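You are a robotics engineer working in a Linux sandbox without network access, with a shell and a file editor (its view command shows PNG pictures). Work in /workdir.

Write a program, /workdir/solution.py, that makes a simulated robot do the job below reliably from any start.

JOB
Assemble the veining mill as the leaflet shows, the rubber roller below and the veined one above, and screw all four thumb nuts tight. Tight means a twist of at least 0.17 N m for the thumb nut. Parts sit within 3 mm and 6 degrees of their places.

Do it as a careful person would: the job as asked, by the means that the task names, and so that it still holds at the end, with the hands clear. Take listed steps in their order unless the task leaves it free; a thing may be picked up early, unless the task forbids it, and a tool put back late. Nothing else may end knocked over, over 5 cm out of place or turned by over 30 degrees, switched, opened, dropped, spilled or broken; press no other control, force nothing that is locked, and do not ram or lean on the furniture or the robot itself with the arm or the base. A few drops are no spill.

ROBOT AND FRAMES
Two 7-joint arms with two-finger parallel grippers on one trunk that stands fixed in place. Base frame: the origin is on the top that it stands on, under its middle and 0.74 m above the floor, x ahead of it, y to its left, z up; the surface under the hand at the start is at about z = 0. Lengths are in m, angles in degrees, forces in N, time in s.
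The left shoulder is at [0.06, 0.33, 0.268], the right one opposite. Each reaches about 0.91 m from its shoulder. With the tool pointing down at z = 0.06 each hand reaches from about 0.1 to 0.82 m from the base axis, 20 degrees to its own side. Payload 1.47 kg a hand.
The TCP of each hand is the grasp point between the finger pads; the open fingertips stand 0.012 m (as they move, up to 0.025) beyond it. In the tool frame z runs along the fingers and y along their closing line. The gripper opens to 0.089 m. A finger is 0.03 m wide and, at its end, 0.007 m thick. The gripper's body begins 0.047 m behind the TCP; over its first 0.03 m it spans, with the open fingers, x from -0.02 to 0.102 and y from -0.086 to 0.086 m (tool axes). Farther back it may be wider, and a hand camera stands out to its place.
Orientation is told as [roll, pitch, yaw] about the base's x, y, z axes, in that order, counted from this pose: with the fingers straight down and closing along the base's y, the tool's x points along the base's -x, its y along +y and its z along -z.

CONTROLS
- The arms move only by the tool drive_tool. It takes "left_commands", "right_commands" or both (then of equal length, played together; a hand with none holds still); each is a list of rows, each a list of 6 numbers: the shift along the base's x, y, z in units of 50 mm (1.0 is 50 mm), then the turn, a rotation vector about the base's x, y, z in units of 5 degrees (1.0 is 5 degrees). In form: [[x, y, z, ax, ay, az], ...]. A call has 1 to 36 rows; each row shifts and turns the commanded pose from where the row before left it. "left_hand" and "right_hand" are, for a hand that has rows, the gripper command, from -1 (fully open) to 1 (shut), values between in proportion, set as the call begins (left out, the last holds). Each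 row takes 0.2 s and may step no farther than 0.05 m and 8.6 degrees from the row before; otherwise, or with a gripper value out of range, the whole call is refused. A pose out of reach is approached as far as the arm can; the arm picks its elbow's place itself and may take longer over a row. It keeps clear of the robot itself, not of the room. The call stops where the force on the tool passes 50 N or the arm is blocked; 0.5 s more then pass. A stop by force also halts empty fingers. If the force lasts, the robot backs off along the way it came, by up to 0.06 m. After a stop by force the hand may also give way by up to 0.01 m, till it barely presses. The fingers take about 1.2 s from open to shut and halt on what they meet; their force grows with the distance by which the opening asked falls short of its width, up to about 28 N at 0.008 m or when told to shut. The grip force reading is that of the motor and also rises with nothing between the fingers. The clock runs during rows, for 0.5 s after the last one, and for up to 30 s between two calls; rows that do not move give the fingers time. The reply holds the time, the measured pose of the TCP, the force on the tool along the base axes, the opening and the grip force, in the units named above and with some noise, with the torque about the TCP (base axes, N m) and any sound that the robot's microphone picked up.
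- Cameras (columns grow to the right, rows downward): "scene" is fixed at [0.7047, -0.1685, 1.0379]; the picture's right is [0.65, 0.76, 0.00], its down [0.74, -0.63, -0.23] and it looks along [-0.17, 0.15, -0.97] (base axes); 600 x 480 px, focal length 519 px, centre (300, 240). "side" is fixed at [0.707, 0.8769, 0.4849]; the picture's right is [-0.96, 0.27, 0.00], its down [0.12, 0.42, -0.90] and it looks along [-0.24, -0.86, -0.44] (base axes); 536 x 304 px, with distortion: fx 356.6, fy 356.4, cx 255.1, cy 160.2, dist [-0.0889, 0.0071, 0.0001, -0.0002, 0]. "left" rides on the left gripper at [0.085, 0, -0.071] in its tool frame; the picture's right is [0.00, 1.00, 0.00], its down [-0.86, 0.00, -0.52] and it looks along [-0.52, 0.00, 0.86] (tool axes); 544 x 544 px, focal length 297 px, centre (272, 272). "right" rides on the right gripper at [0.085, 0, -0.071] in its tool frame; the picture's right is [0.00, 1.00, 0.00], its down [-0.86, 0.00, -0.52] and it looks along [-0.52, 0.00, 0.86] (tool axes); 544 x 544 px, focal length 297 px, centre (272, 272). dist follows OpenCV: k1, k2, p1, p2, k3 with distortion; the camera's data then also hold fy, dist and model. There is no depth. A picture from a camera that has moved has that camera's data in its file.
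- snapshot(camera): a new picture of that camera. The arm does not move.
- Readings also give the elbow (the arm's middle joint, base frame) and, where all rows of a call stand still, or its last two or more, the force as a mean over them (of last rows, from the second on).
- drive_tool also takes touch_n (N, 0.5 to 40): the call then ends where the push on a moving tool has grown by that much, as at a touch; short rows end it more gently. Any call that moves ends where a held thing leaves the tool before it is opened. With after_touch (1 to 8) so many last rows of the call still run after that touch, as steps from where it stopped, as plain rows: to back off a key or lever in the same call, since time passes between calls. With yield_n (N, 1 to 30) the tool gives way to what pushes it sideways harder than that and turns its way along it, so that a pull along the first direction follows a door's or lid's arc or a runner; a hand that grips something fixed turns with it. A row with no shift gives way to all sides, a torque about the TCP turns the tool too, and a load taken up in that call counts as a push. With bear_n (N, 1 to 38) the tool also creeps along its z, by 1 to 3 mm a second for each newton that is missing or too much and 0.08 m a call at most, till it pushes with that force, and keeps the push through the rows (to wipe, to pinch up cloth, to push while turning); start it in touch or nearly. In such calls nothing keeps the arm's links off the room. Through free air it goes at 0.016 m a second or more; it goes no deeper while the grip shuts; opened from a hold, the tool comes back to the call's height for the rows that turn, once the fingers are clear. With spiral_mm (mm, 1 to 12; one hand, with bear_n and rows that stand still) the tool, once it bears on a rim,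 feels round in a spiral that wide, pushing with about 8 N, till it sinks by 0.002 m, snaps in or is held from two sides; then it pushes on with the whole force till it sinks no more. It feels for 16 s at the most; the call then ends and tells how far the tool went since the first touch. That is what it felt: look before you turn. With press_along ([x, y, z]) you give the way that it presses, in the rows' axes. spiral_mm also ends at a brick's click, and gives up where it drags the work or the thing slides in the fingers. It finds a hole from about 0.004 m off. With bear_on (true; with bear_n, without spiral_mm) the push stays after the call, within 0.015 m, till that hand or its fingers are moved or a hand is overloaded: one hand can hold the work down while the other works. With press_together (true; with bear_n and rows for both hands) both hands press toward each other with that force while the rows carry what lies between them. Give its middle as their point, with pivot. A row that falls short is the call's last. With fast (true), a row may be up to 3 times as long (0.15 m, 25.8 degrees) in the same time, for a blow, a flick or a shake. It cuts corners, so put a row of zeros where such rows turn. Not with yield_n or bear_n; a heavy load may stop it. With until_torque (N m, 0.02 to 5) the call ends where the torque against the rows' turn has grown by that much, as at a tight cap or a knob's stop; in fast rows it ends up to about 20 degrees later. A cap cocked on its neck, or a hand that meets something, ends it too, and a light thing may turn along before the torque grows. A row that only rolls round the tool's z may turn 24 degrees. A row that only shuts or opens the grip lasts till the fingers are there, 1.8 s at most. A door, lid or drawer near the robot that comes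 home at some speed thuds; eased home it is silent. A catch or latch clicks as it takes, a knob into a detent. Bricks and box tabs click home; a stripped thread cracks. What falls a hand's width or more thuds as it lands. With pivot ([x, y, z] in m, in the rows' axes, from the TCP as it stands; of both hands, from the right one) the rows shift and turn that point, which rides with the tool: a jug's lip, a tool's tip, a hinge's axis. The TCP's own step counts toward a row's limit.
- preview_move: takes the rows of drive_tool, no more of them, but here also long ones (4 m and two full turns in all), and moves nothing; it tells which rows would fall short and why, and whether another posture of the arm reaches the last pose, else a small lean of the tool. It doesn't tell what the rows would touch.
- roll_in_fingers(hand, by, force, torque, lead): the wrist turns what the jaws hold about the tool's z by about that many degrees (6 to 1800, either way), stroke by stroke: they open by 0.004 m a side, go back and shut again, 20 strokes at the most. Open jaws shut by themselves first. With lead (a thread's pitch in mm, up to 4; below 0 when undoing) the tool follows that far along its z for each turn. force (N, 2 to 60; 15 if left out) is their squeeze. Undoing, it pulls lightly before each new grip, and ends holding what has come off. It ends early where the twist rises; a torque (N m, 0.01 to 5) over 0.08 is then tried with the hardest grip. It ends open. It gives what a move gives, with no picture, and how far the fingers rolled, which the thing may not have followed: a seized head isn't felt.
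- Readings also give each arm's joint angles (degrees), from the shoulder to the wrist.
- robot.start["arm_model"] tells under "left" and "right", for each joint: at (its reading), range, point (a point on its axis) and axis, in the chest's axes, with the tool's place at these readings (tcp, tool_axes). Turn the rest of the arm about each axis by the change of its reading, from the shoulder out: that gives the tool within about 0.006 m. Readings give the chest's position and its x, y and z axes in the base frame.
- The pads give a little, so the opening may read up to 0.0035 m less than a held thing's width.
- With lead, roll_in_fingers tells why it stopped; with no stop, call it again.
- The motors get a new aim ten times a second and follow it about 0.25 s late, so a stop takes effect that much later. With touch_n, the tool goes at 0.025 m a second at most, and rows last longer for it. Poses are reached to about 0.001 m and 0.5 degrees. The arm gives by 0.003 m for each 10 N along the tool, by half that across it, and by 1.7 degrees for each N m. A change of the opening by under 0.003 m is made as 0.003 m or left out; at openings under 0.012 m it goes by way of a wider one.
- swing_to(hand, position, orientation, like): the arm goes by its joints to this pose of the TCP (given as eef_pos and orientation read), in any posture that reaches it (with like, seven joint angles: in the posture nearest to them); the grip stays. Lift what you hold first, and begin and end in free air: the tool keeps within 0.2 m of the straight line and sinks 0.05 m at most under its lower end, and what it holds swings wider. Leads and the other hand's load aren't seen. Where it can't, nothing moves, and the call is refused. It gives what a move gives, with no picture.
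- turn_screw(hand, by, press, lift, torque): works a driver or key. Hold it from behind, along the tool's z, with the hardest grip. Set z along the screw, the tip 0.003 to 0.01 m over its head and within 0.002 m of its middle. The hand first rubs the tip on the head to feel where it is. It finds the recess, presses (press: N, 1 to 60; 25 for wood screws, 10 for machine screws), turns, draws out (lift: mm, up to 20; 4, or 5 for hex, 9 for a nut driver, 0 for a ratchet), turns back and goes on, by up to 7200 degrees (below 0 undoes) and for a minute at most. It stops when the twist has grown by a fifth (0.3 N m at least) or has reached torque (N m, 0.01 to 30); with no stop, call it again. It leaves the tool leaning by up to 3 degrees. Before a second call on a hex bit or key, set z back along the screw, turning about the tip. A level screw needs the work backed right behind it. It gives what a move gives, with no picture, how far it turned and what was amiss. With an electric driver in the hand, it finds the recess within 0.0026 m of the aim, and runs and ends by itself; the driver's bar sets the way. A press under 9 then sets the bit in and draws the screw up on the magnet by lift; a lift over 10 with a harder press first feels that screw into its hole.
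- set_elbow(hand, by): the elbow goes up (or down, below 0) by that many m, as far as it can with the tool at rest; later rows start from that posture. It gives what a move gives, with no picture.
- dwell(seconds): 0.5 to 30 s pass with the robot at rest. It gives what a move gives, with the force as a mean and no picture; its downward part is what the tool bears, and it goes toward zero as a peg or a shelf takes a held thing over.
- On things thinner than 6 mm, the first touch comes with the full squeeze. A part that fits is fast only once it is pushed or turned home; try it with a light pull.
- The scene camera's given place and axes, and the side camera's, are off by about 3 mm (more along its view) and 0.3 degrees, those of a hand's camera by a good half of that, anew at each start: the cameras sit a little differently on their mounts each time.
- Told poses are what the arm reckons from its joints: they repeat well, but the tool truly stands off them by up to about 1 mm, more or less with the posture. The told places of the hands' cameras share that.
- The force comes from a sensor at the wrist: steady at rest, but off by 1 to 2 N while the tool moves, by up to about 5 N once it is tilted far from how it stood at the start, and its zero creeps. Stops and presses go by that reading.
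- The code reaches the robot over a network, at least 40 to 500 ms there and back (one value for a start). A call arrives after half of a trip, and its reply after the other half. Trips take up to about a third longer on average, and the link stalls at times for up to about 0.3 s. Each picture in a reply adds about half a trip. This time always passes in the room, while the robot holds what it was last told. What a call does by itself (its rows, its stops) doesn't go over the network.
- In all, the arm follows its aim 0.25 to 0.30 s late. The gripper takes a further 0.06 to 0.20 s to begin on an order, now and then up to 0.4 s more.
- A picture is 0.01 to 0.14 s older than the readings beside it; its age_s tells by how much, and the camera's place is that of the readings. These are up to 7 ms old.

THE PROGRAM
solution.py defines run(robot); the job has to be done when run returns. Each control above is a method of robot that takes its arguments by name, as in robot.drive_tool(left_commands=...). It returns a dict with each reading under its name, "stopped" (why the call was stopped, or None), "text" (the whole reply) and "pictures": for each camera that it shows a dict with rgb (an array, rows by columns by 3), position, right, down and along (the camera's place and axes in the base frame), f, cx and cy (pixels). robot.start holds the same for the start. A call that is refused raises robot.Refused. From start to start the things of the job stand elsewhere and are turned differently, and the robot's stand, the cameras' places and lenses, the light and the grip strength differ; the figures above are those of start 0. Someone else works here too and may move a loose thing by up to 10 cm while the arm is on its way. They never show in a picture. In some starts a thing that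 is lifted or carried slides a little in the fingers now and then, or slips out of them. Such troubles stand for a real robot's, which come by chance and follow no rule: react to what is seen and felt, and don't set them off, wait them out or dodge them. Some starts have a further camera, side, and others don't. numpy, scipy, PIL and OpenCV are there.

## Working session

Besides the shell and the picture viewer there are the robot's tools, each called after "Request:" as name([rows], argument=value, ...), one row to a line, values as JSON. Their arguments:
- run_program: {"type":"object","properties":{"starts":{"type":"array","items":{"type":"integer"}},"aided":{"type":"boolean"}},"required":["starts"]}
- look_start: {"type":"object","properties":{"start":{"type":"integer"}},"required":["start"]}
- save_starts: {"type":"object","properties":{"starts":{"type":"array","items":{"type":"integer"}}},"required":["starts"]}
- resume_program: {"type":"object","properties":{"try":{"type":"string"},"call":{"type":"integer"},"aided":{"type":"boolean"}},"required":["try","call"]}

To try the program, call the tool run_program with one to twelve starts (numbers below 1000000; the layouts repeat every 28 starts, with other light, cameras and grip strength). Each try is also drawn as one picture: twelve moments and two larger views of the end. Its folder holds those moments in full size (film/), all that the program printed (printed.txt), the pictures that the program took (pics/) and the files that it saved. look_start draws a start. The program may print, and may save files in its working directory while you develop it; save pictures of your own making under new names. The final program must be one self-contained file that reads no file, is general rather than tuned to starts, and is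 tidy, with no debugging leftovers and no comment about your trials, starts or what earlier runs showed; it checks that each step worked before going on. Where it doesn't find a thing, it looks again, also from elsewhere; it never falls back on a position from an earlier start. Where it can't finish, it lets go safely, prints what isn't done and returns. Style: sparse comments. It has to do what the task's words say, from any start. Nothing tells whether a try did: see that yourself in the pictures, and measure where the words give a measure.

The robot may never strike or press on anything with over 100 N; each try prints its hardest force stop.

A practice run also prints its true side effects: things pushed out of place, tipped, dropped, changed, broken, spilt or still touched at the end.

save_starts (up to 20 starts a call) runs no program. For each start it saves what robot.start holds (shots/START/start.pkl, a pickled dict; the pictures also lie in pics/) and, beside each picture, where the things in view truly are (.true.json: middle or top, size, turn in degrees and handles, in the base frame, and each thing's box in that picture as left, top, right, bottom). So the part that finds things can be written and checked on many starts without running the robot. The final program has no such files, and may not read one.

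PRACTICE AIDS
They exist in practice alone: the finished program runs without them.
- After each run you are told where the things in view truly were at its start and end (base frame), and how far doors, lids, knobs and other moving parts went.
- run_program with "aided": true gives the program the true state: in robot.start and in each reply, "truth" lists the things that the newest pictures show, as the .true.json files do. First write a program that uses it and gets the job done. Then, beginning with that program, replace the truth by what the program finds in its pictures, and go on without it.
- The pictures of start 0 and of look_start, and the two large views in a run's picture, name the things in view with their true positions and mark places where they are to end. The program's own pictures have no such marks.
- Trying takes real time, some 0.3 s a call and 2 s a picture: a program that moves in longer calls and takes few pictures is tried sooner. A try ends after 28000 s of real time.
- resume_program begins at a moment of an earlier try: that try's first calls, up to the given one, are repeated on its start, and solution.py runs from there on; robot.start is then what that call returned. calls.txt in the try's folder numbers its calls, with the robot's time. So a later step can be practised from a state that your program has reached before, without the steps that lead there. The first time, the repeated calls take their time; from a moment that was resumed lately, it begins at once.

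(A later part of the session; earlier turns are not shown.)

```bash
cd /workdir; cat src/f_find.py src/g_plan.py
```

```text
# ---------------------------------------------------------------- finding things

class Part:
    def __init__(self, kind, pose, score=1.0):
        self.kind, self.pose, self.score = kind, pose, score
        self.seated = self.inspected = False

    @property
    def centre(self):
        return apply(self.pose, self.kind.shape.mid)

    @property
    def upright(self):
        """Of the poses that look the same, the one whose top is highest."""
        if self.kind.spin is X:
            return self.pose @ turn(X, np.degrees(np.arctan2(-self.pose[2, 1], self.pose[2, 2])))
        return max((self.pose @ S for S in self.kind.alike), key=lambda T: round(T[2, 2], 3))

    @property
    def tilt(self):
        return angle(self.upright[:3, 2], Z)

    def solids(self):
        return [(self.pose, b) for b in self.kind.shape.solids]


def outline_mask(view, solids, grow):
    """The pixels that these blocks cover."""
    mask, camera = np.zeros(view.size[::-1], np.uint8), inv(view.pose)
    for T, block in solids:
        P = apply(T, block.skin(0.05) if block.half.max() > 0.1 else block.corners())
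        P = P[apply(camera, P)[:, 2] > 0.01]
        if len(P) > 2:
            cv2.fillConvexPoly(mask, cv2.convexHull(np.round(view.project(P)).astype(np.int32)), 1)
    return cv2.dilate(mask, np.ones((2 * grow + 1,) * 2, np.uint8)) > 0


def peaks(heat, size, least):
    """The cells that are highest within this many cells, best first."""
    cells = np.argwhere((heat == ndimage.maximum_filter(heat, 2 * size + 1)) & (heat > least))
    return cells[np.argsort(-heat[tuple(cells.T)])]


def clearest(views, point, count):
    """The views that show a place best, from different sides."""
    left = [v for v in views if v.sees(point[None], border=15)[0]]
    chosen = []
    while left and len(chosen) < count:
        chosen.append(min(left, key=lambda v: np.linalg.norm(v.eye - point) + sum(
            0.1 * ramp(angle(v.eye - point, c.eye - point), 35, 0) for c in chosen)))
        left.remove(chosen[-1])
    return chosen


def find_mill(views):
    """The frame's pose, with y toward the robot and the leaflet; None if it is in no view."""
    grid = lattice(np.arange(0.15, 0.8, 0.004), np.arange(-0.5, 0.5, 0.004), [BOARD_HEIGHT + 0.013])
    tries = []
    for view in views:
        seen = view.sees(grid)
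        if seen.sum() < 1000:
            continue
        tones = sample(view.tones, view.project(grid).reshape(-1, 250, 2))
        heat = paint("green", tones - np.median(tones.reshape(-1, 3)[seen], 0)) * seen.reshape(-1, 250)
        heat = ndimage.uniform_filter(heat, 37)
        for i, j in peaks(heat, 30, 0.3)[:2]:
            for yaw, aside in itertools.product(range(0, 180, 10), (-0.012, 0, 0.012)):
                pose = shift(*grid[i * 250 + j, :2], BOARD_HEIGHT) @ turn(Z, yaw) @ shift(aside, 0, 0)
                tries.append(fit(FRAME, pose, [view], (9, 5, 2), LEVEL))
    pose, score = max(tries, key=lambda t: t[1], default=(None, 0))
    if score < 0.3:
        return None
    return pose if pose[:3, 1] @ pose[:3, 3] < 0 else pose @ turn(Z, 180)


CELL = 0.0025
PLAN_X, PLAN_Y = np.arange(-0.55, 0.55, CELL), np.arange(-0.245, 0.28, CELL)
LEVEL = ((0.02, 0.02, 1e-5), (1e-5, 1e-5, 0.3))


class Scene:
    """The mill with its board, and the parts as they were last seen."""

    def __init__(self, mill):
        self.mill, self.parts, self.wood = mill, [], None

    def furniture(self):
        return [(self.mill, b) for b in FRAME.solids + STANDS] + [(self.mill @ LEAFLET_POSE, LEAFLET)]

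    def solids(self, but=None):
        return self.furniture() + [s for p in self.parts if p is not but for s in p.solids()]

    def inland(self, P):
        """How far points lie within the board's edge."""
        return (BOARD.half - np.abs(apply(inv(self.mill), P) - BOARD.mid))[..., :2].min(-1)

    def study(self, view):
        """Adds the tone of the wood to a view, and where it shows more than bare table or glare."""
        if hasattr(view, "wood"):
            return
        ground = view.ground(lattice(*(np.arange(n) for n in view.size[::-1]))[:, ::-1], BOARD_HEIGHT)
        ground = ground.reshape(*view.size[::-1], 3)
        inland = self.inland(ground)
        view.covered = outline_mask(view, self.furniture() + view.screens, 2)
        wood = view.tones[(inland > 0.005) & ~view.covered]
        if len(wood) > 8000 or self.wood is None:
            self.wood = np.median(wood[::7], 0) if len(wood) > 100 else np.median(view.tones, (0, 1))
        view.wood = self.wood
        light = sample(cv2.blur(view.tones[..., 0], (3, 3)), view.project(self.plan(0)))
        relief = np.min([np.abs(light - np.array([ndimage.median_filter(row, 65) for row in light])),
                         np.abs(light - np.array([ndimage.median_filter(row, 65) for row in light.T]).T)], 0)
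        cells = (apply(inv(self.mill), ground)[..., 1::-1] - (PLAN_Y[0], PLAN_X[0])) / CELL
        contrast = np.linalg.norm(cv2.morphologyEx(view.tones, cv2.MORPH_GRADIENT, np.ones((3, 3))), axis=2)
        near_edge = ramp(cv2.dilate(cv2.blur(contrast, (3, 3)) * (inland > 0.006), np.ones((21, 21))), 0.05, 0.12)
        view.unusual = np.where(inland > 0.002, 0.3 + 0.7 * near_edge, ramp(sample(relief, cells), 0.03, 0.1)).astype(np.float32)

    def plan(self, height):
        """A grid over the board and the table round it."""
        return apply(self.mill, lattice(PLAN_X, PLAN_Y, [height])).reshape(len(PLAN_X), -1, 3)

    def candidates(self, kind, views):
        """Places where the views show the kind's colour and nothing known accounts for it."""
        grid = self.plan(0.7 * (0.03 if kind.spin is X else kind.shape.hi[2]))
        total, weights = np.zeros((2, *grid.shape[:2]))
        for view in views:
            self.study(view)
            free = ~(view.covered | outline_mask(view, [s for p in self.parts for s in p.solids()], 2))
            free[:3], free[-3:], free[:, :3], free[:, -3:] = False, False, False, False
            uv, sight = view.project(grid), view.eye - grid
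            weight = sample(free.astype(np.float32), uv) * sight[..., 2] ** 2 / (sight ** 2).sum(-1) ** 2
            match = paint(kind.colour, sample(view.tones, uv) - view.wood)
            total += weight * match * (sample(view.unusual, uv) if kind.colour in GREYS else 1)
            weights += weight
        half = (kind.shape.solids[0].half if kind.spin is X else (kind.shape.hi - kind.shape.lo) / 2)[:2] / CELL
        share, heat = (total / (weights + 1)).astype(np.float32), 0
        for yaw in range(0, 180, 15):
            out = (np.abs(lattice(*[np.arange(-24, 25)] * 2) @ turn(Z, yaw)[:2, :2]) - half).max(1).reshape(49, 49)
            inner, rim = ramp(out, 0.5, -0.5), (out > 2) & (out < 5)
            heat = np.maximum(heat, cv2.filter2D(share, -1, inner / inner.sum() - 0.5 * rim / rim.sum()))
        return [grid[i, j] for i, j in peaks(ndimage.gaussian_filter(heat, 1), int(half.mean()), 0.1)]

    def rate(self, kind, pose, views, edges):
        """Lowers the edges' score where the part's own colour is missing."""
        shares = []
        for view in views:
            P = apply(pose, 0.9 * kind.rough.skin + 0.1 * kind.rough.mid)
            if kind.spin is X:
                P = P[np.abs(kind.rough.skin[:, 0]) < 0.04]
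            P = P[view.sees(P, self.screens(pose, kind))]
            if len(P):
                shares.append(paint(kind.colour, sample(view.tones, view.project(P)[None])[0] - view.wood))
        share = np.concatenate(shares).mean() if shares else 0
        return edges - 0.4 * ramp(share, 0.75, 0.1)

    def screens(self, pose, kind):
        centre = apply(pose, kind.shape.mid)
        return [s for p in self.parts if np.linalg.norm(p.centre - centre) > 0.008 for s in p.solids()] + self.furniture()

    def rest(self, kind, R, place):
        """The part in this orientation, let down at this place."""
        pose = shift(*place[:2], 0) @ R @ shift(-kind.shape.mid * (kind.spin is not X))
        P = apply(pose, kind.shape.hull)
        return shift(0, 0, (np.where(self.inland(P) > 0.002, BOARD_HEIGHT, 0) - P[:, 2]).max()) @ pose

    def settle(self, kind, pose, views, reaches=(4, 2, 2), slack=(0.01, 0.3), axes=np.eye(3)):
        for view in views:
            self.study(view)
        pose, edges = fit(kind.shape, pose, views, reaches, slack, self.screens(pose, kind), axes)
        return Part(kind, pose, self.rate(kind, pose, views, edges))

    def search(self, kind, place, views, thorough):
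        """The best fit of a part near this place: upright, or if thorough also leaning, lying or further off."""
        views = clearest(views, place, 4)
        if not views:
            return Part(kind, shift(place), 0.0)
        reach = int(np.clip(views[0].f * 0.2 * kind.shape.reach / np.linalg.norm(views[0].eye - place), 4, 9))
        screens = self.screens(shift(place), kind)
        seeds = [self.rest(kind, R, place) for R in orientations(kind, thorough)]
        if thorough:
            seeds += [self.rest(kind, R, place + 0.33 * kind.shape.reach * turn(Z, way)[:3, 0])
                      for R in orientations(kind, False) for way in range(0, 360, 60)]
        tries = [fit(kind.rough, pose, views[:3], (reach, reach // 2 + 1), ((0.01, 0.01, 0.003), 0.25), screens) for pose in seeds]
        tries.sort(key=lambda t: -t[1])
        size = kind.shape.hi - kind.shape.lo
        if size.max() > 2 * np.median(size):
            slides = [shift(s * MM * np.eye(3)[size.argmax()]) for s in (-24, -16, -8, 8, 16, 24)]
            tries += [fit(kind.rough, pose @ S, views[:3], (reach, 3), (0.01, 0.25), screens) for pose, _ in tries[:4] for S in slides]
            tries.sort(key=lambda t: -t[1])
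        return max((self.settle(kind, pose, views) for pose, _ in tries[:6]), key=lambda p: p.score)

    def level(self, part):
        """Sets a part that stands clear of the board's edge exactly upright; says whether it does."""
        inland = self.inland(part.centre)
        if part.kind.spin is X or part.tilt > 12 or -part.kind.shape.reach < inland < 0.008 and part.tilt > 3:
            return False
        R = align(part.upright[:3, 2], Z) @ part.upright
        R[:3, 3] = 0
        pose = self.rest(part.kind, R, part.centre)
        if abs(apply(pose, part.kind.shape.mid)[2] - part.centre[2]) > 0.004:
            return False
        part.pose = pose
        return True

    def find(self, kind, views, count):
        """Adds up to this many parts of a kind that the views show."""
        def best(least):
            kept = []
            for part in sorted(found, key=lambda p: -p.score):
                if part.score > least and all(np.linalg.norm(p.centre - part.centre) > 0.012 for p in self.parts + kept):
                    kept.append(part)
            return kept[:count]

        places, found = self.candidates(kind, views)[:count + 8] if count else [], []
        for place in places:
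            if len(found) <= count + 1 or len(best(GOOD)) < count:
                found.append(self.search(kind, place, views, False))
        for k, (place, part) in enumerate(zip(places[:count + 4], found)):
            if part.score < GOOD and len(best(GOOD)) < count or part.score > FAIR and self.inland(place) < kind.shape.reach / 2:
                found[k] = max(part, self.search(kind, place, views, True), key=lambda p: p.score)
        added = best(FAIR)
        self.parts += added
        return added


GOOD, FAIR = 0.4, 0.25


@functools.cache
def orientations(kind, toppled):
    """Ways for a part to stand, or to lean and lie, without those that look the same."""
    ups = [Z]
    if toppled:
        ups = [u for u in lattice((-1, 0, 1), (-1, 0, 1), (-1, 0, 1)) if u.any()]
        ups += [(np.cos(a) * 0.42, np.sin(a) * 0.42, 1) for a in np.arange(8) * np.pi / 4]
    kept, marks = [], np.zeros((0, 3, 3))
    for up, yaw in itertools.product(ups, range(0, 360, 18 if kind.spin is not X else 9)):
        R = turn(Z, yaw) @ align(np.array(up, float), Z)
        if kind.spin is X and abs(R[2, 0]) > 0.1:
            continue
        axes = np.eye(3) if kind.spin is None else np.tile(kind.spin, (3, 1))
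        forms = [axes @ (R @ S)[:3, :3].T for S in kind.alike]
        if not len(marks) or min(np.linalg.norm(marks - f, axis=2).max(1).min() for f in forms) > (0.1 if kind.spin is X else 0.28):
            kept.append(R)
            marks = np.concatenate([marks, forms[:1]])
    return kept


# ---------------------------------------------------------------- planning grips

class Obstacles:
    def __init__(self, solids):
        self.solids = [(inv(T), b) for T, b in solids]
        self.mids = np.array([apply(T, b.mid) for T, b in solids])
        self.halves = np.array([np.abs(T[:3, :3]) @ b.half for T, b in solids])

    def gap(self, P, enough=0.006):
        """How far the points stay from the table and the solids."""
        gap = min(enough, P[:, 2].min())
        lo, hi = P.min(0), P.max(0)
        for k in np.flatnonzero((np.abs(self.mids - (lo + hi) / 2) < self.halves + (hi - lo) / 2 + enough).all(1)):
            if gap > 0:
                U, block = self.solids[k]
                gap = min(gap, block.distance(apply(U, P)).min())
        return gap

    def hand_gap(self, tool, width, enough=0.006, spare=0.0):
        """How far the hand stays from them, with so much to spare behind the fingers."""
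        fingers, body = hand_skin(round(width / MM))
        gap = self.gap(apply(tool, fingers), enough)
        return gap if gap <= 0 else min(gap, self.gap(apply(tool, body), enough + spare) - spare)


Grip = collections.namedtuple("Grip", "pose width lean cost")
Plan = collections.namedtuple("Plan", "arm tool opening held width goal cost")


@functools.cache
def grips(kind):
    """Tool poses in the part's axes at which the pads cover enough of a face."""
    found, usual = [], None
    for number, (degrees, width, half, low, high) in enumerate(kind.faces):
        face = lattice(np.linspace(-half, half, 15), [0], np.linspace(low, high, 15))
        area, middle = half * (high - low), np.array([0, 0, (low + high) / 2])
        asides = np.array([0, -4, 4, -8, 8, -12, 12] + [-17, 17, -23, 23] * int(half > 0.03)) * MM
        for lean in sorted([*range(-180, 180, 10), -5, 5], key=abs):
            R = shift(middle) @ turn(Y, lean) @ DOWN
            P = apply(inv(R), face)
            for deeper, aside in itertools.product(np.array([0, -1.5, 1.5, -3, 4, 8, 13, 20]) * MM, asides):
                tip = P[:, 2].min() + kind.depth + deeper
                cover = ramp(np.minimum(0.015 - np.abs(P[:, 0] - aside), 0.0195 - np.abs(P[:, 2] - tip + 0.0195)), 0.001, 0.003)
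                usual = usual or cover.mean() * area
                share = cover.mean() * area / usual
                if share > 0.55:
                    cost = 8 * max(0, 1 - share) + (aside / 0.008) ** 2 + abs(deeper) / 0.004 + number
                    pose = R @ shift(aside, 0, tip - tip_reach(width))
                    found += [Grip(turn(Z, degrees + flip) @ pose, width, lean if number == 0 else 180, cost) for flip in (0, 180)]
    return found


def endings(kind, rests, grip):
    """Ways to let a part go on a flat top so that it ends in one of the orientations: cost, turn and drop."""
    found, skin = [], np.vstack(hand_skin(round((grip.width + 2 * SLACK) / MM)))
    for R in rests:
        along = (R @ grip.pose)[:3, 2]
        lean = angle(along, -Z)
        for tilt in range(0, (kind.sway if len(rests) == 1 else 24) + 1, 12):
            if 0 <= lean - tilt < 66:
                T = turn(unit(np.cross(along, -Z)), tilt) @ R
                tool = T @ grip.pose
                drop = max(0, (kind.shape.hull @ T[2, :3]).min() + 0.0015 - (skin @ tool[2, :3]).min() - tool[2, 3])
                if drop < 0.004:
                    found.append((((lean - tilt) / 35) ** 2 + tilt / 12 + drop / 0.0015, T, drop))
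    return found


def spun(part):
    """The poses that the part may as well have."""
    kind = part.kind
    if kind.spin is X:
        return [part.upright @ turn(X, a) for a in (0, -15, 15)]
    poses = [part.upright]
    if len(kind.alike) > 2 and part.tilt > 60:
        poses.append(part.upright @ kind.alike[1])
    if kind.spin is None:
        return poses
    turns = (0, -12, 12) if 30 < part.tilt < 150 else range(0, 180, 15)
    return [T @ turn(Z, heading(T[2, :2]) + 90 + a) for T in poses for a in turns]


class Planner:
    """Finds where to take a part so that the hand is clear there and where it lets go."""

    def __init__(self, scene, arms, part, failed=()):
        self.scene, self.arms, self.part, self.kind, self.failed = scene, arms, part, part.kind, failed
        fixed = [(scene.mill, BOARD), (scene.mill, WALL)] + [(shift(a.shoulder * (1, 1, 0)), rod(70, (0, 340))) for a in arms]
        self.others = Obstacles(scene.solids(but=part) + fixed)
        self.itself = Obstacles(part.solids())

    def reachable(self, arm, tool):
        joints = arm.posture(tool)
        if joints is None or arm.posture(lift(tool, HOVER)) is None or arm.above(tool, TRAVEL) is None:
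            return False
        points = arm.chain(joints)[0]
        links = np.vstack([np.linspace(a, b, 8) for a, b in zip(points[3:], points[4:])])
        return self.others.gap(links, 0.06) > 0.055

    def opening(self, tool, width):
        """The opening for the way down and what its tightness costs, or None."""
        gap = self.others.hand_gap(tool, width + 0.003, spare=SPARE)
        if gap < 0.001:
            return None
        way = [shift(way_out(tool) * h) @ tool for h in (0, 0.008, 0.018, 0.03, HOVER)]
        way += [lift(way[-1], h) for h in (0.025, 0.05, 0.08)]
        options = []
        for extra, cost in ((0.016, 0), (0.01, 1), (0.006, 3)):
            wide = min(width + extra, OPEN)
            gaps = list(itertools.takewhile(lambda g: g > 0.001, (self.others.hand_gap(T, wide, spare=SPARE) for T in way)))
            if len(gaps) == len(way) and self.itself.hand_gap(tool, wide) > 0.001:
                tight = ramp(np.array([gap, *gaps[:3], min(gaps[3:])]), np.array([0.0024, 0.0024, 0.005, 0.005, 0.005]), 0.001)
                options.append((cost + 3 * tight @ tight, wide))
                if options[-1][0] < cost + 1:
                    break
        return min(options, default=None)

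    def release(self, seat, held, width):
        """The lowest tool pose over the seat at which the hand may open, or None."""
        margin = min(0.0015, (width - 0.0162) / 2)

        def clear(fall):
            return all(self.others.hand_gap(lift(tool, fall), w, 0.002) > margin for w in (width + 2 * SLACK, width))

        tool, low, high = seat @ inv(held), 0, self.kind.fall
        if clear(low):
            return tool
        if not clear(high):
            return None
        while high - low > 0.0008:
            low, high = (low, (low + high) / 2) if clear((low + high) / 2) else ((low + high) / 2, high)
        return lift(tool, high)

    def seatings(self, seat):
        """The part's poses in this seat."""
        turns = (0, 90, 180, 270) if self.kind is NUT else (0,) if self.kind is VEINED else (0, 180)
        return [self.scene.mill @ seat @ turn(Z, a) for a in turns]

    def into(self, seat):
        """A grip from which the part goes straight into the mill."""
        def goal(arm, grip, tool):
            options = []
            for k, pose in enumerate(self.seatings(seat)):
                key = (id(grip), k)
                if key not in known:
                    known[key] = self.release(pose, inv(grip.pose), grip.width)
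                if known[key] is not None and self.reachable(arm, known[key]):
                    roll = arm.posture(known[key])[6]
                    extra = (known[key] - pose @ grip.pose)[2, 3] / 0.004 + abs(roll - arm.posture(tool)[6]) / 400
                    options.append((extra + 2 * ramp(abs(roll), 120, 170), k, known[key]))
            return min(options, default=None)

        known = {}
        return self.best(lambda grip: abs(grip.lean) / 8 if abs(grip.lean) <= 20 else None, goal)

    def aside(self, rests):
        """A grip from which the part can be put on a free place of the board in one of these orientations."""
        def cost(grip):
            return min((option[0] for option in endings(self.kind, rests, grip)), default=None)

        def goal(arm, grip, tool):
            tool = self.free_place(arm, endings(self.kind, rests, grip), grip, tool)
            return None if tool is None else (0, 0, tool)

        return self.best(cost, goal)

    def places(self):
        """Places on the board, the roomy and near ones first."""
        places = apply(self.scene.mill, lattice(np.arange(-0.36, 0.37, 0.02), np.arange(-0.16, 0.09, 0.02), [0.015]))
        room = np.min([b.distance(apply(inv(T), places)) for T, b in self.scene.solids(but=self.part)], 0)
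        room = np.minimum(room, self.scene.inland(places)) - self.kind.shape.reach
        cramped = ramp(np.min([np.linalg.norm((places - a.shoulder)[:, :2], axis=1) for a in self.arms], 0), 0.36, 0.26)
        return places[np.argsort(np.linalg.norm(places - self.part.centre, axis=1) - 8 * np.minimum(room, 0.045) + 0.2 * cramped)[:25]]

    def free_place(self, arm, endings, grip, tool):
        """The tool pose at which to put the held part down, well away from everything."""
        for (_, R, drop), place in itertools.product(sorted(endings, key=lambda e: e[0]), self.places):
            facing = heading(tool[:3, 1]) - heading((R @ grip.pose)[:3, 1])
            for yaw in sorted(range(-180, 180, 30), key=abs):
                pose = lift(self.scene.rest(self.kind, turn(Z, facing + yaw) @ R, place), drop)
                goal, wide = pose @ grip.pose, grip.width + 2 * SLACK
                if (self.others.gap(apply(lift(pose, 0.008), self.kind.shape.skin)) > 0.005
                        and self.others.hand_gap(goal, wide) > 0.0005
                        and all(self.others.hand_gap(lift(goal, h), wide, spare=SPARE) > 0.005 for h in (0.01, 0.04, 0.08))
                        and self.reachable(arm, goal)):
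                    return goal
        return None

    def risk(self, tool):
        """What it costs that the hand leans, or comes as it did in a try that failed."""
        repeats = sum(np.dot(apart(tool, T), (1 / 0.015, 1 / 25)) < 1 for T in self.failed)
        return (angle(tool[:3, 2], -Z) / 35) ** 2 + 5 * abs(tool[2, 1]) + 4 * repeats

    def best(self, extra, goal):
        """The cheapest grip; extra prices a grip's use and goal finds its place to let go."""
        options = []
        for grip in grips(self.kind):
            poses = [T @ grip.pose for T in self.poses if T[2, :3] @ grip.pose[:3, 2] < -0.4]
            more = extra(grip) if poses else None
            if more is not None:
                options += [(grip.cost + more + self.risk(T), T, grip) for T in poses]
        options.sort(key=lambda o: o[0])
        plan, patience = None, 30
        for cost, tool, grip in options:
            if plan and (cost > plan.cost - 0.5 or patience < 0):
                break
            fingers = self.opening(tool, grip.width)
            if fingers is None or plan and cost + fingers[0] > plan.cost:
                continue
            patience -= plan is not None
            for far, arm in enumerate(self.arms):
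                end = goal(arm, grip, tool) if self.reachable(arm, tool) else None
                if end is not None:
                    total = cost + fingers[0] + end[0] + 4 * far + 2 * ramp(abs(arm.posture(tool)[6]), 130, 170)
                    if plan is None or total < plan.cost:
                        plan = Plan(arm, tool, fingers[1], inv(grip.pose), grip.width, end[2], total)
                    break
        return plan

    def poses(self):
        return spun(self.part)


def way_out(tool):
    """The steepest way up that keeps a part between the fingers."""
    return unit(Z - tool[2, 1] * tool[:3, 1])


UPRIGHT, ON_A_SIDE = [np.eye(4)], [turn(axis, a) for axis in (X, Y) for a in (90, -90)]
HOVER, SLACK, SPARE = 0.045, 0.003, 0.004
WALL = Block((-700, -560), 700, (0, 800))
```

```bash
cd /workdir; cat src/h_job.py
```

```text
# ---------------------------------------------------------------- the job

class Trouble(Exception):
    """A step did not work out; the part is looked for again and the step repeated."""


def camera_over(place, yaw=180, lean=8):
    T = tool_pose(np.zeros(3), yaw, lean)
    return shift(place - (T @ CAMERA)[:3, 3]) @ T


class Job:
    def __init__(self, robot):
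        self.robot, self.latest = robot, dict(robot.start)
        self.left, self.right = self.arms = [Arm(robot, name, self.latest) for name in ("left", "right")]
        self.scene, self.load, self.parked, self.failed, self.slack_nuts = None, None, set(), [], 0

    # ------------------------------------------------ getting about

    def nearer(self, place):
        return self.arms if place[1] > -0.04 else self.arms[::-1]

    def rise(self, arm, height, **options):
        if arm.aim[2, 3] < height - 0.005:
            top = arm.above(arm.aim, height)
            way = [lift(arm.aim, min(HOVER, height - arm.aim[2, 3])), lift(arm.aim, height - arm.aim[2, 3]) if top is None else top]
            return arm.go(*way, **options)
        return None

    def swing(self, arm, pose):
        if pose is None:
            raise Trouble("a pose is out of reach")
        self.rise(arm, TRAVEL)
        return arm.swing(pose)

    def park(self, arm):
        if arm not in self.parked:
            self.swing(arm, tool_pose([0.37, arm.shoulder[1] * (1.2 if arm is self.left else 1), 0.32], 180))
            self.parked.add(arm)

    def pace(self, pose):
        """A hand that leans comes down slowly and stops at a touch."""
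        return {"pace": 0.005, "touch_n": 10} if angle(pose[:3, 2], -Z) > 25 else {}

    def reach(self, arm, pose, width=None):
        """Takes the empty hand to a pose by way of free air."""
        self.park(self.arms[arm is self.left])
        self.parked.discard(arm)
        stopped = self.swing(arm, arm.above(pose, TRAVEL))
        if not stopped and (pose[2, 3] < TRAVEL or width is not None):
            stopped = arm.go(pose, width=width, **self.pace(pose))
        if stopped:
            raise Trouble(f"the arm did not get there ({stopped})")

    def carry(self, plan, pose):
        """Takes the held part over everything to a pose."""
        arm, part = plan.arm, self.load[0]
        below = max(0.03, *(-apply(T @ plan.held, part.kind.shape.hull)[:, 2].min() + T[2, 3] for T in (arm.aim, pose)))
        height = self.scene.mill[2, 3] + 0.155 + below
        high = arm.above(pose, height)
        if high is None:
            raise Trouble("a pose is out of reach")
        stopped = self.rise(arm, height, pace=(0.01, 0.02)) or arm.swing(high)
        stopped = stopped or pose[2, 3] < height and arm.go(pose, **self.pace(pose))
        if stopped:
            log("carry", stopped, pp(arm.pose), arm.width)
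            raise Trouble("the arm was stopped on its way")

    def view_from(self, arm, pose):
        self.reach(arm, pose)
        return arm.look()

    # ------------------------------------------------ looking

    def locate_mill(self):
        for arm in self.arms[::-1]:
            self.park(arm)
        mill = find_mill([View(self.left.call("snapshot", camera="scene")["pictures"]["scene"], [np.eye(4)])])
        for y in (0.0, 0.2, -0.2):
            if mill is None:
                mill = find_mill([self.view_from(self.nearer([0, y])[0], camera_over(np.array([0.55, y, 0.4])))])
        if mill is None:
            raise Trouble("the mill's frame is not to be seen")
        self.scene = Scene(mill)

    def survey(self, calibrate=False):
        """Pictures of the whole board from both hands."""
        views, mill = [], self.scene.mill
        for arm, xs in ((self.right, (-0.35, -0.22, -0.08)), (self.left, (0.38, 0.22, 0.06))):
            places = [(x, y, 0.29) for k, x in enumerate(xs) for y in (0, -0.18)[::(-1) ** k]]
            own = [self.view_from(arm, camera_over(apply(mill, np.array(place)))) for place in places]
            if calibrate:
                own += [self.view_from(arm, tool_pose(apply(mill, 0.19 * Z), yaw)) for yaw in (90, 180, 270)]
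                arm.mill, score = fit(FRAME, mill, own, (14, 10, 6, 4, 2, 2), LEVEL, mount_slack=(0.003, 0.005))
                log("calib", arm.name, pp(arm.mill), pp(arm.mount[0]), score)
                if score < FAIR:
                    raise Trouble("the frame does not look as the leaflet shows it")
                self.scene.mill = arm.mill
            views += own
        return views

    def take_stock(self, views):
        self.scene.parts = [p for p in self.scene.parts if p.seated]
        for kind in SEARCH_ORDER:
            for part in self.scene.find(kind, views, self.missing(kind)):
                part.inspected = part.score > SURE and (self.scene.level(part) or kind.spin is X)
                log("found", kind.name, part.centre.round(4), round(part.tilt), round(part.score, 2), part.inspected)
        self.views = views

    def missing(self, kind):
        return len(kind.seats) - sum(p.kind is kind for p in self.scene.parts)

    def circle(self, place):
        """Pictures of a place from three sides."""
        views, obstacles = [], Obstacles(self.scene.solids())
        arm = self.nearer(place)[0]
        for yaw in (90, 180, 270):
            poses = (arm.above(tool_pose(place, yaw), z) for z in np.arange(0.11, 0.24, 0.02))
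            pose = next((T for T in poses if T is not None and obstacles.hand_gap(T, OPEN, 0.03) > 0.025), None)
            if pose is None:
                continue
            if views and all(obstacles.hand_gap(between(arm.aim, pose, k / 6), OPEN, 0.03) > 0.02 for k in range(6)):
                arm.swing(pose)
            else:
                self.reach(arm, pose, OPEN)
            views.append(arm.look())
        return views

    def inspect(self, kind, place):
        """Looks closely for a part at or near a place; returns it, or None."""
        views = self.circle(place)
        part = self.scene.search(kind, place, views, True)
        if part.score < SURE:
            part = next(iter(self.scene.find(kind, views, 1)), None)
            if part is None:
                return None
            self.scene.parts.remove(part)
            if np.linalg.norm(part.centre - place) > 0.03:
                part = self.scene.search(kind, part.centre, self.circle(part.centre), True)
        log("inspect", kind.name, part.centre.round(4), round(part.tilt), round(part.score, 2))
        if part.score < FAIR or any(np.linalg.norm(p.centre - part.centre) < 0.012 for p in self.scene.parts):
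            return None
        self.scene.level(part)
        part.inspected = True
        self.scene.parts.append(part)
        return part

    def loose(self, kind):
        """Yields the loose parts of a kind with their poses known well, searching harder as it goes."""
        given = []
        for again in (False, True):
            if again and self.missing(kind):
                self.take_stock(self.survey())
            for part in sorted((p for p in self.scene.parts if p.kind is kind and not p.seated), key=lambda p: not p.inspected):
                if not part.inspected:
                    self.scene.parts.remove(part)
                    part = self.inspect(kind, part.centre)
                if part and part not in given:
                    given.append(part)
                    yield part
        for place in self.scene.candidates(kind, self.views)[:5]:
            part = self.missing(kind) and self.inspect(kind, place)
            if part:
                yield part

    # ------------------------------------------------ handling

    def holds(self, plan):
        return -0.004 < plan.arm.width - plan.width < 0.0025

    def pick(self, part, plan):
        """Takes the part up, unless a closer look calls for another grip; returns its pose in the tool's axes."""
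        arm, up = plan.arm, way_out(plan.tool)
        self.reach(arm, shift(up * HOVER) @ plan.tool, plan.opening)
        view = arm.look()
        seen = self.scene.settle(part.kind, part.pose, [view], (8, 5, 3, 2), LEVEL)
        change = shift(seen.centre - part.centre) if part.kind.spin is Z and part.tilt < 5 else seen.pose @ inv(part.pose)
        log("hover", (seen.centre - part.centre).round(4), round(apart(change, np.eye(4))[1], 1), round(seen.score, 2), view=view, items=[seen])
        if seen.score < min(FAIR, 0.6 * part.score):
            raise Trouble("the part is not where it was")
        part.pose, tool = change @ part.pose, change @ plan.tool
        if Planner(self.scene, self.arms, part).others.hand_gap(tool, plan.opening) < 0.0004:
            return None
        stopped = arm.go(shift(up * 0.025) @ tool, tool, pace=(0.005, 0.003), touch_n=7)
        if stopped and apart(arm.pose, tool)[0] > 0.002:
            log("touch", pp(inv(tool) @ arm.pose), arm.read("ft_force"))
            arm.go(shift(up * HOVER) @ tool)
            raise Trouble("the fingers met something")
        arm.grip(0)
        log("gripped", arm.width, arm.read("grasp_force"), pp(inv(tool) @ arm.pose), arm.read("ft_force"))
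        if not self.holds(plan):
            arm.grip(plan.opening)
            arm.go(shift(up * HOVER) @ tool)
            raise Trouble("the fingers missed the part")
        self.load = part, plan, tool
        return shift((inv(arm.pose) @ tool)[:3, 3] * (1, 0, 1)) @ plan.held

    def check_hold(self, part, plan, held):
        """Looks at the part in the hand; returns its pose in the tool's axes, and the view."""
        if not self.holds(plan):
            raise Trouble("the part slipped out")
        view = plan.arm.look()
        axes, part.pose = view.tool[:3, :3], view.tool @ held
        pads, tries = (tip_reach(plan.width) - 0.005) * Z, []
        for drop, degrees in itertools.product((0, 0.004, 0.008), (0, -4, 4, -10, 10)):
            pose = lift(view.tool @ about(pads, turn(Y, degrees)) @ held, -drop)
            seen = self.scene.settle(part.kind, pose, [view], (8, 5, 3, 2), IN_HAND, axes)
            tries.append((seen.score - 3 * drop - 0.003 * abs(degrees), seen))
        seen = max(tries, key=lambda t: t[0])[1]
        moved, sight = (seen.centre - part.centre) @ axes, (seen.centre - view.eye) @ axes
        turned = seen.pose @ inv(part.pose)
        if part.kind.spin is not None:
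            turned = align(part.pose[:3, :3] @ part.kind.spin, seen.pose[:3, :3] @ part.kind.spin)
        turned = twist(np.r_[0, 0, 0, untwist(turned)[3:]])
        log("in hand", pp(inv(view.tool) @ turned @ view.tool)[3:], (moved * 1e3).round(2), round(seen.score, 2), view=view, items=[seen])
        if seen.score > FAIR:
            # Small differences along the line of sight, or in a small part's tilt, are within what one picture can tell.
            if abs(moved[2]) < 0.0022:
                moved -= sight * moved[2] / sight[2]
            if apart(turned, np.eye(4))[1] < np.degrees(0.0009 / part.kind.shape.reach) and part.kind.spin is Z:
                turned = np.eye(4)
            part.pose = shift(axes @ moved) @ about(part.centre, turned) @ part.pose
        return inv(view.tool) @ part.pose, view

    def frame_in(self, arm, view):
        """The frame's pose as this view shows it."""
        screens = [s for p in self.scene.parts for s in p.solids()]
        mill, score = fit(FRAME, arm.mill, [view], (5, 3, 2), ((0.002, 0.002, 0.0003), (0.0005, 0.0005, 0.005)), screens)
        log("frame", pp(inv(arm.mill) @ mill), round(score, 2))
        return mill if score > FAIR else arm.mill

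    def let_go(self, arm):
        self.load = None
        arm.grip(arm.width + 2 * SLACK + 0.001)
        arm.go(lift(arm.aim, 0.05))

    def stand(self, part, plan, held, goal):
        """Sets the held part down with the tool near this pose."""
        arm = plan.arm
        self.carry(plan, lift(goal, 0.03))
        held, _ = self.check_hold(part, plan, held)
        tool = goal @ plan.held @ inv(held)
        if apart(tool, goal)[1] > 10:
            tool = goal
        stopped = arm.go(lift(tool, 0.006), lift(tool, -0.003), pace=(0.005, 0.0015), touch_n=4)
        log("stand", bool(stopped), pp(inv(tool) @ arm.pose), arm.read("ft_force"))
        part.pose, part.inspected = arm.pose @ held, False
        self.let_go(arm)

    def put_back(self):
        """Frees the hand after a trouble: what it still holds goes back to where it came from."""
        if self.load:
            part, plan, tool = self.load
            try:
                if self.holds(plan):
                    self.stand(part, plan, plan.held, tool)
            except Trouble as trouble:
                log("trouble in put back", trouble)
            if self.load:
                part.pose = self.scene.rest(part.kind, np.eye(4), plan.arm.pose[:3, 3])
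                self.let_go(plan.arm)

    def feed(self, plan, tool, entry, stop):
        """Lowers the held part along its guides till it is at this height over its seat, feeling for the way in."""
        arm = plan.arm

        def height():
            return arm.pose[2, 3] - tool[2, 3]

        arm.go(lift(tool, entry + 0.004), pace=0.005, still=1)
        log("lag", ((arm.pose - tool)[:2, 3] * 1e3).round(1))
        for aside in FEELING + np.r_[np.clip((tool - arm.pose)[:2, 3], -0.001, 0.001), 0]:
            line = shift(aside) @ tool
            arm.go(lift(line, min(height() + 0.003, entry + 0.004)), pace=0.005)
            for _ in range(6):
                before, end = height(), stop if stop > 0.002 and plan.goal[2, 3] > tool[2, 3] + 0.002 else stop - 0.002
                legs = [(h, step) for h, step in ((entry - 0.006, 0.0015), (stop + 0.004, 0.004), (end, 0.0015)) if end <= h < before]
                stopped = arm.go(*(lift(line, h) for h, _ in legs), pace=[step for _, step in legs], touch_n=7)
                log("down", bool(stopped), "height", round(height() * 1e3, 1), "stop", round(stop * 1e3, 1), ((arm.pose - line)[:2, 3] * 1e3).round(1), ((arm.pose - tool)[:2, 3] * 1e3).round(1), arm.read("ft_force"))
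                if not self.holds(plan):
                    raise Trouble("the part slipped out")
                if height() < stop + 0.0025:
                    return
                if before - height() < 0.001:
                    break
                line = shift(*np.clip((arm.pose - line)[:2, 3], -0.001, 0.001), 0) @ line
                arm.go(lift(line, height() + 0.0005))
        raise Trouble("the part does not go in")

    def insert(self, part, plan, held, seat):
        arm, kind = plan.arm, part.kind
        target = plan.goal @ plan.held
        fall = target[2, 3] - (self.scene.mill @ seat)[2, 3]
        place = inv(self.scene.mill) @ lift(target, -fall)
        self.carry(plan, lift(plan.goal, kind.entry + 0.012 - fall))
        held, view = self.check_hold(part, plan, held)
        tool = self.frame_in(arm, view) @ place @ inv(held)
        if apart(tool, lift(plan.goal, -fall))[1] > 12:
            raise Trouble("the part has turned in the fingers")
        self.feed(plan, tool, kind.entry, THREAD if kind is NUT else fall)
        part.pose = self.scene.mill @ place
        tight = kind is not NUT or self.screw(arm, tool @ held)
        self.let_go(arm)
        self.check_seat(arm, part, place)
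        self.slack_nuts += not tight

    def check_seat(self, arm, part, place):
        """Looks whether the part sits in its place; one that shows up elsewhere counts as loose again."""
        kind, view = part.kind, arm.look()
        home = Part(kind, self.frame_in(arm, view) @ place)

        def at(height, views):
            return self.scene.settle(kind, lift(home.pose, height), views, (8, 5, 3, 2), ((0.0007, 0.0007, 0.005), 0.02))

        def in_place(seen):
            return np.linalg.norm(seen.centre - home.centre) < 0.003

        seen = at(0, [view])
        log("seated", pp(inv(home.pose) @ seen.pose), round(seen.score, 2), view=view, items=[seen])
        if seen.score < FAIR or not in_place(seen):
            views = self.circle(home.centre)
            tries = [at(height, views) for height in np.arange(0, kind.entry + 0.01, 0.005)]
            seen = max(tries, key=lambda p: p.score + 0.1 * in_place(p))
            log("seated again", pp(inv(home.pose) @ seen.pose), [round(float(p.score), 2) for p in tries], view=views[0], items=[seen])
            if seen.score < FAIR:
                strays = self.scene.find(kind, views, 1)
                self.scene.parts = [p for p in self.scene.parts if p not in strays]
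                seen = max(strays + [seen], key=lambda p: p.score)
            if seen.score > SURE and not in_place(seen):
                part.pose = seen.pose
                raise Trouble("the part is not in its place")
        part.seated = True

    def screw(self, arm, nut):
        """Runs the nut on its stud down to this pose and tightens it; says whether it took the torque."""
        def centre(height):
            arm.go(tool_pose(apply(nut, (NUT_GRIP + height) * Z), heading(-arm.aim[:3, 0])))

        self.load, turns = None, 0
        if angle(arm.aim[:3, 2], -Z) > 2 or np.linalg.norm((arm.aim - nut)[:2, 3]) > 0.002:
            arm.grip(arm.width + 2 * SLACK + 0.004)
            centre(THREAD)
        while not arm.roll(1080, lead=PITCH / MM, torque=0.12):
            turns += max(self.latest["fingers rolled"], 180) / 360
            log("roll", self.latest["fingers rolled"], ((arm.pose - nut)[:3, 3] * 1e3).round(1))
            if turns * PITCH > 2 * THREAD:
                return False
            centre(max(0, THREAD - turns * PITCH))
        log("rolled", self.latest["stopped"], self.latest["fingers rolled"], ((arm.pose - nut)[:3, 3] * 1e3).round(1))
        for _ in range(4):
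            centre(0)
            log("tighten", arm.roll(70, torque=TIGHTEN), self.latest["fingers rolled"], self.latest["strokes"])
            taken = arm.roll(70, torque=PROOF)
            log("proof", taken, self.latest["fingers rolled"], self.latest["strokes"])
            if taken and "twist" in taken:
                return True
        return False

    # ------------------------------------------------ the steps

    def choose(self, kind, seat):
        """A part and a plan that seats it, or else one that brings that nearer; says which it is."""
        def planner(part):
            return Planner(self.scene, self.nearer(part.centre), part, self.failed)

        blocked = []
        for part in self.loose(kind):
            direct = planner(part).into(seat)
            awkward = direct is None or angle(direct.tool[:3, 2], -Z) > 40
            plan = awkward and planner(part).aside(UPRIGHT) or direct
            log("plan", kind.name, bool(direct), plan and (plan.arm.name, round(float(plan.cost), 1), round(float(plan.opening), 3), pp(plan.tool), pp(inv(plan.held)), pp(plan.goal)))
            if plan:
                return part, plan, plan is direct
            blocked.append(part)
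        for part in blocked:
            near = [p for p in self.scene.parts if p is not part and not p.seated
                    and np.linalg.norm(p.centre - part.centre) < p.kind.shape.reach + kind.shape.reach + 0.025]
            for other, rests in [(part, ON_A_SIDE)] * int(part.tilt > 100) + [(p, UPRIGHT) for p in near] + [(part, ON_A_SIDE)]:
                plan = planner(other).aside(rests)
                log("detour", other.kind.name, len(rests), plan and (plan.arm.name, round(float(plan.cost), 1), pp(plan.tool), pp(plan.goal)))
                if plan:
                    return other, plan, False
            part.inspected = False
        raise Trouble(f"there is no room to take the {kind.name}" if blocked else f"no {kind.name} is to be seen")

    def install(self, kind, seat):
        reason = "it could not be gripped"
        self.failed = []
        for _ in range(10):
            part = None
            try:
                part, plan, direct = self.choose(kind, seat)
                held = self.pick(part, plan)
                if held is not None and direct:
                    return self.insert(part, plan, held, seat)
                if held is not None:
                    self.stand(part, plan, held, plan.goal)
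            except (Trouble, self.robot.Refused) as trouble:
                log("trouble", trouble)
                reason = trouble
                self.put_back()
                if part:
                    part.inspected = False
                    self.failed.append(plan.tool)
        raise Trouble(f"a {kind.name} could not be fitted: {reason}")

    def assemble(self):
        self.locate_mill()
        self.take_stock(self.survey(calibrate=True))
        for kind in LEAFLET_ORDER:
            for seat in kind.seats:
                self.install(kind, seat)

    def withdraw(self):
        self.put_back()
        for arm in sorted(self.arms, key=lambda a: a.aim[2, 3]):
            self.park(arm)

    def undone(self):
        seated = [p.kind for p in self.scene.parts if p.seated] if self.scene else []
        open_steps = [f"{len(k.seats) - seated.count(k)} x {k.name} not fitted" for k in LEAFLET_ORDER if seated.count(k) < len(k.seats)]
        return open_steps + [f"{self.slack_nuts} x thumb nut not proved tight"] * bool(self.slack_nuts)


SEARCH_ORDER = [VEINED, RUBBER, FEED, MIDDLE, PAD, TOP, NUT, BOTTOM, BAR]
SURE = 0.38
THREAD, PITCH, NUT_GRIP = 0.006, 0.001, 0.030
TIGHTEN, PROOF = 0.3, 0.21
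IN_HAND = ((0.003, 0.001, 0.003), (0.01, 0.1, 0.01))
FEELING = np.array([np.zeros(3)] + [r * turn(Z, a)[:3, 0] for r in (0.0012, 0.0024) for a in (0, 180, 90, 270, 45, 225, 135, 315)])


def run(robot):
    job = Job(robot)
    for stage in (job.assemble, job.withdraw):
        try:
            stage()
        except Exception as error:
            print("Stopped:", error)
    print("Not done: " + "; ".join(job.undone()) if job.undone() else "The mill is assembled and its four thumb nuts are tight.")
```

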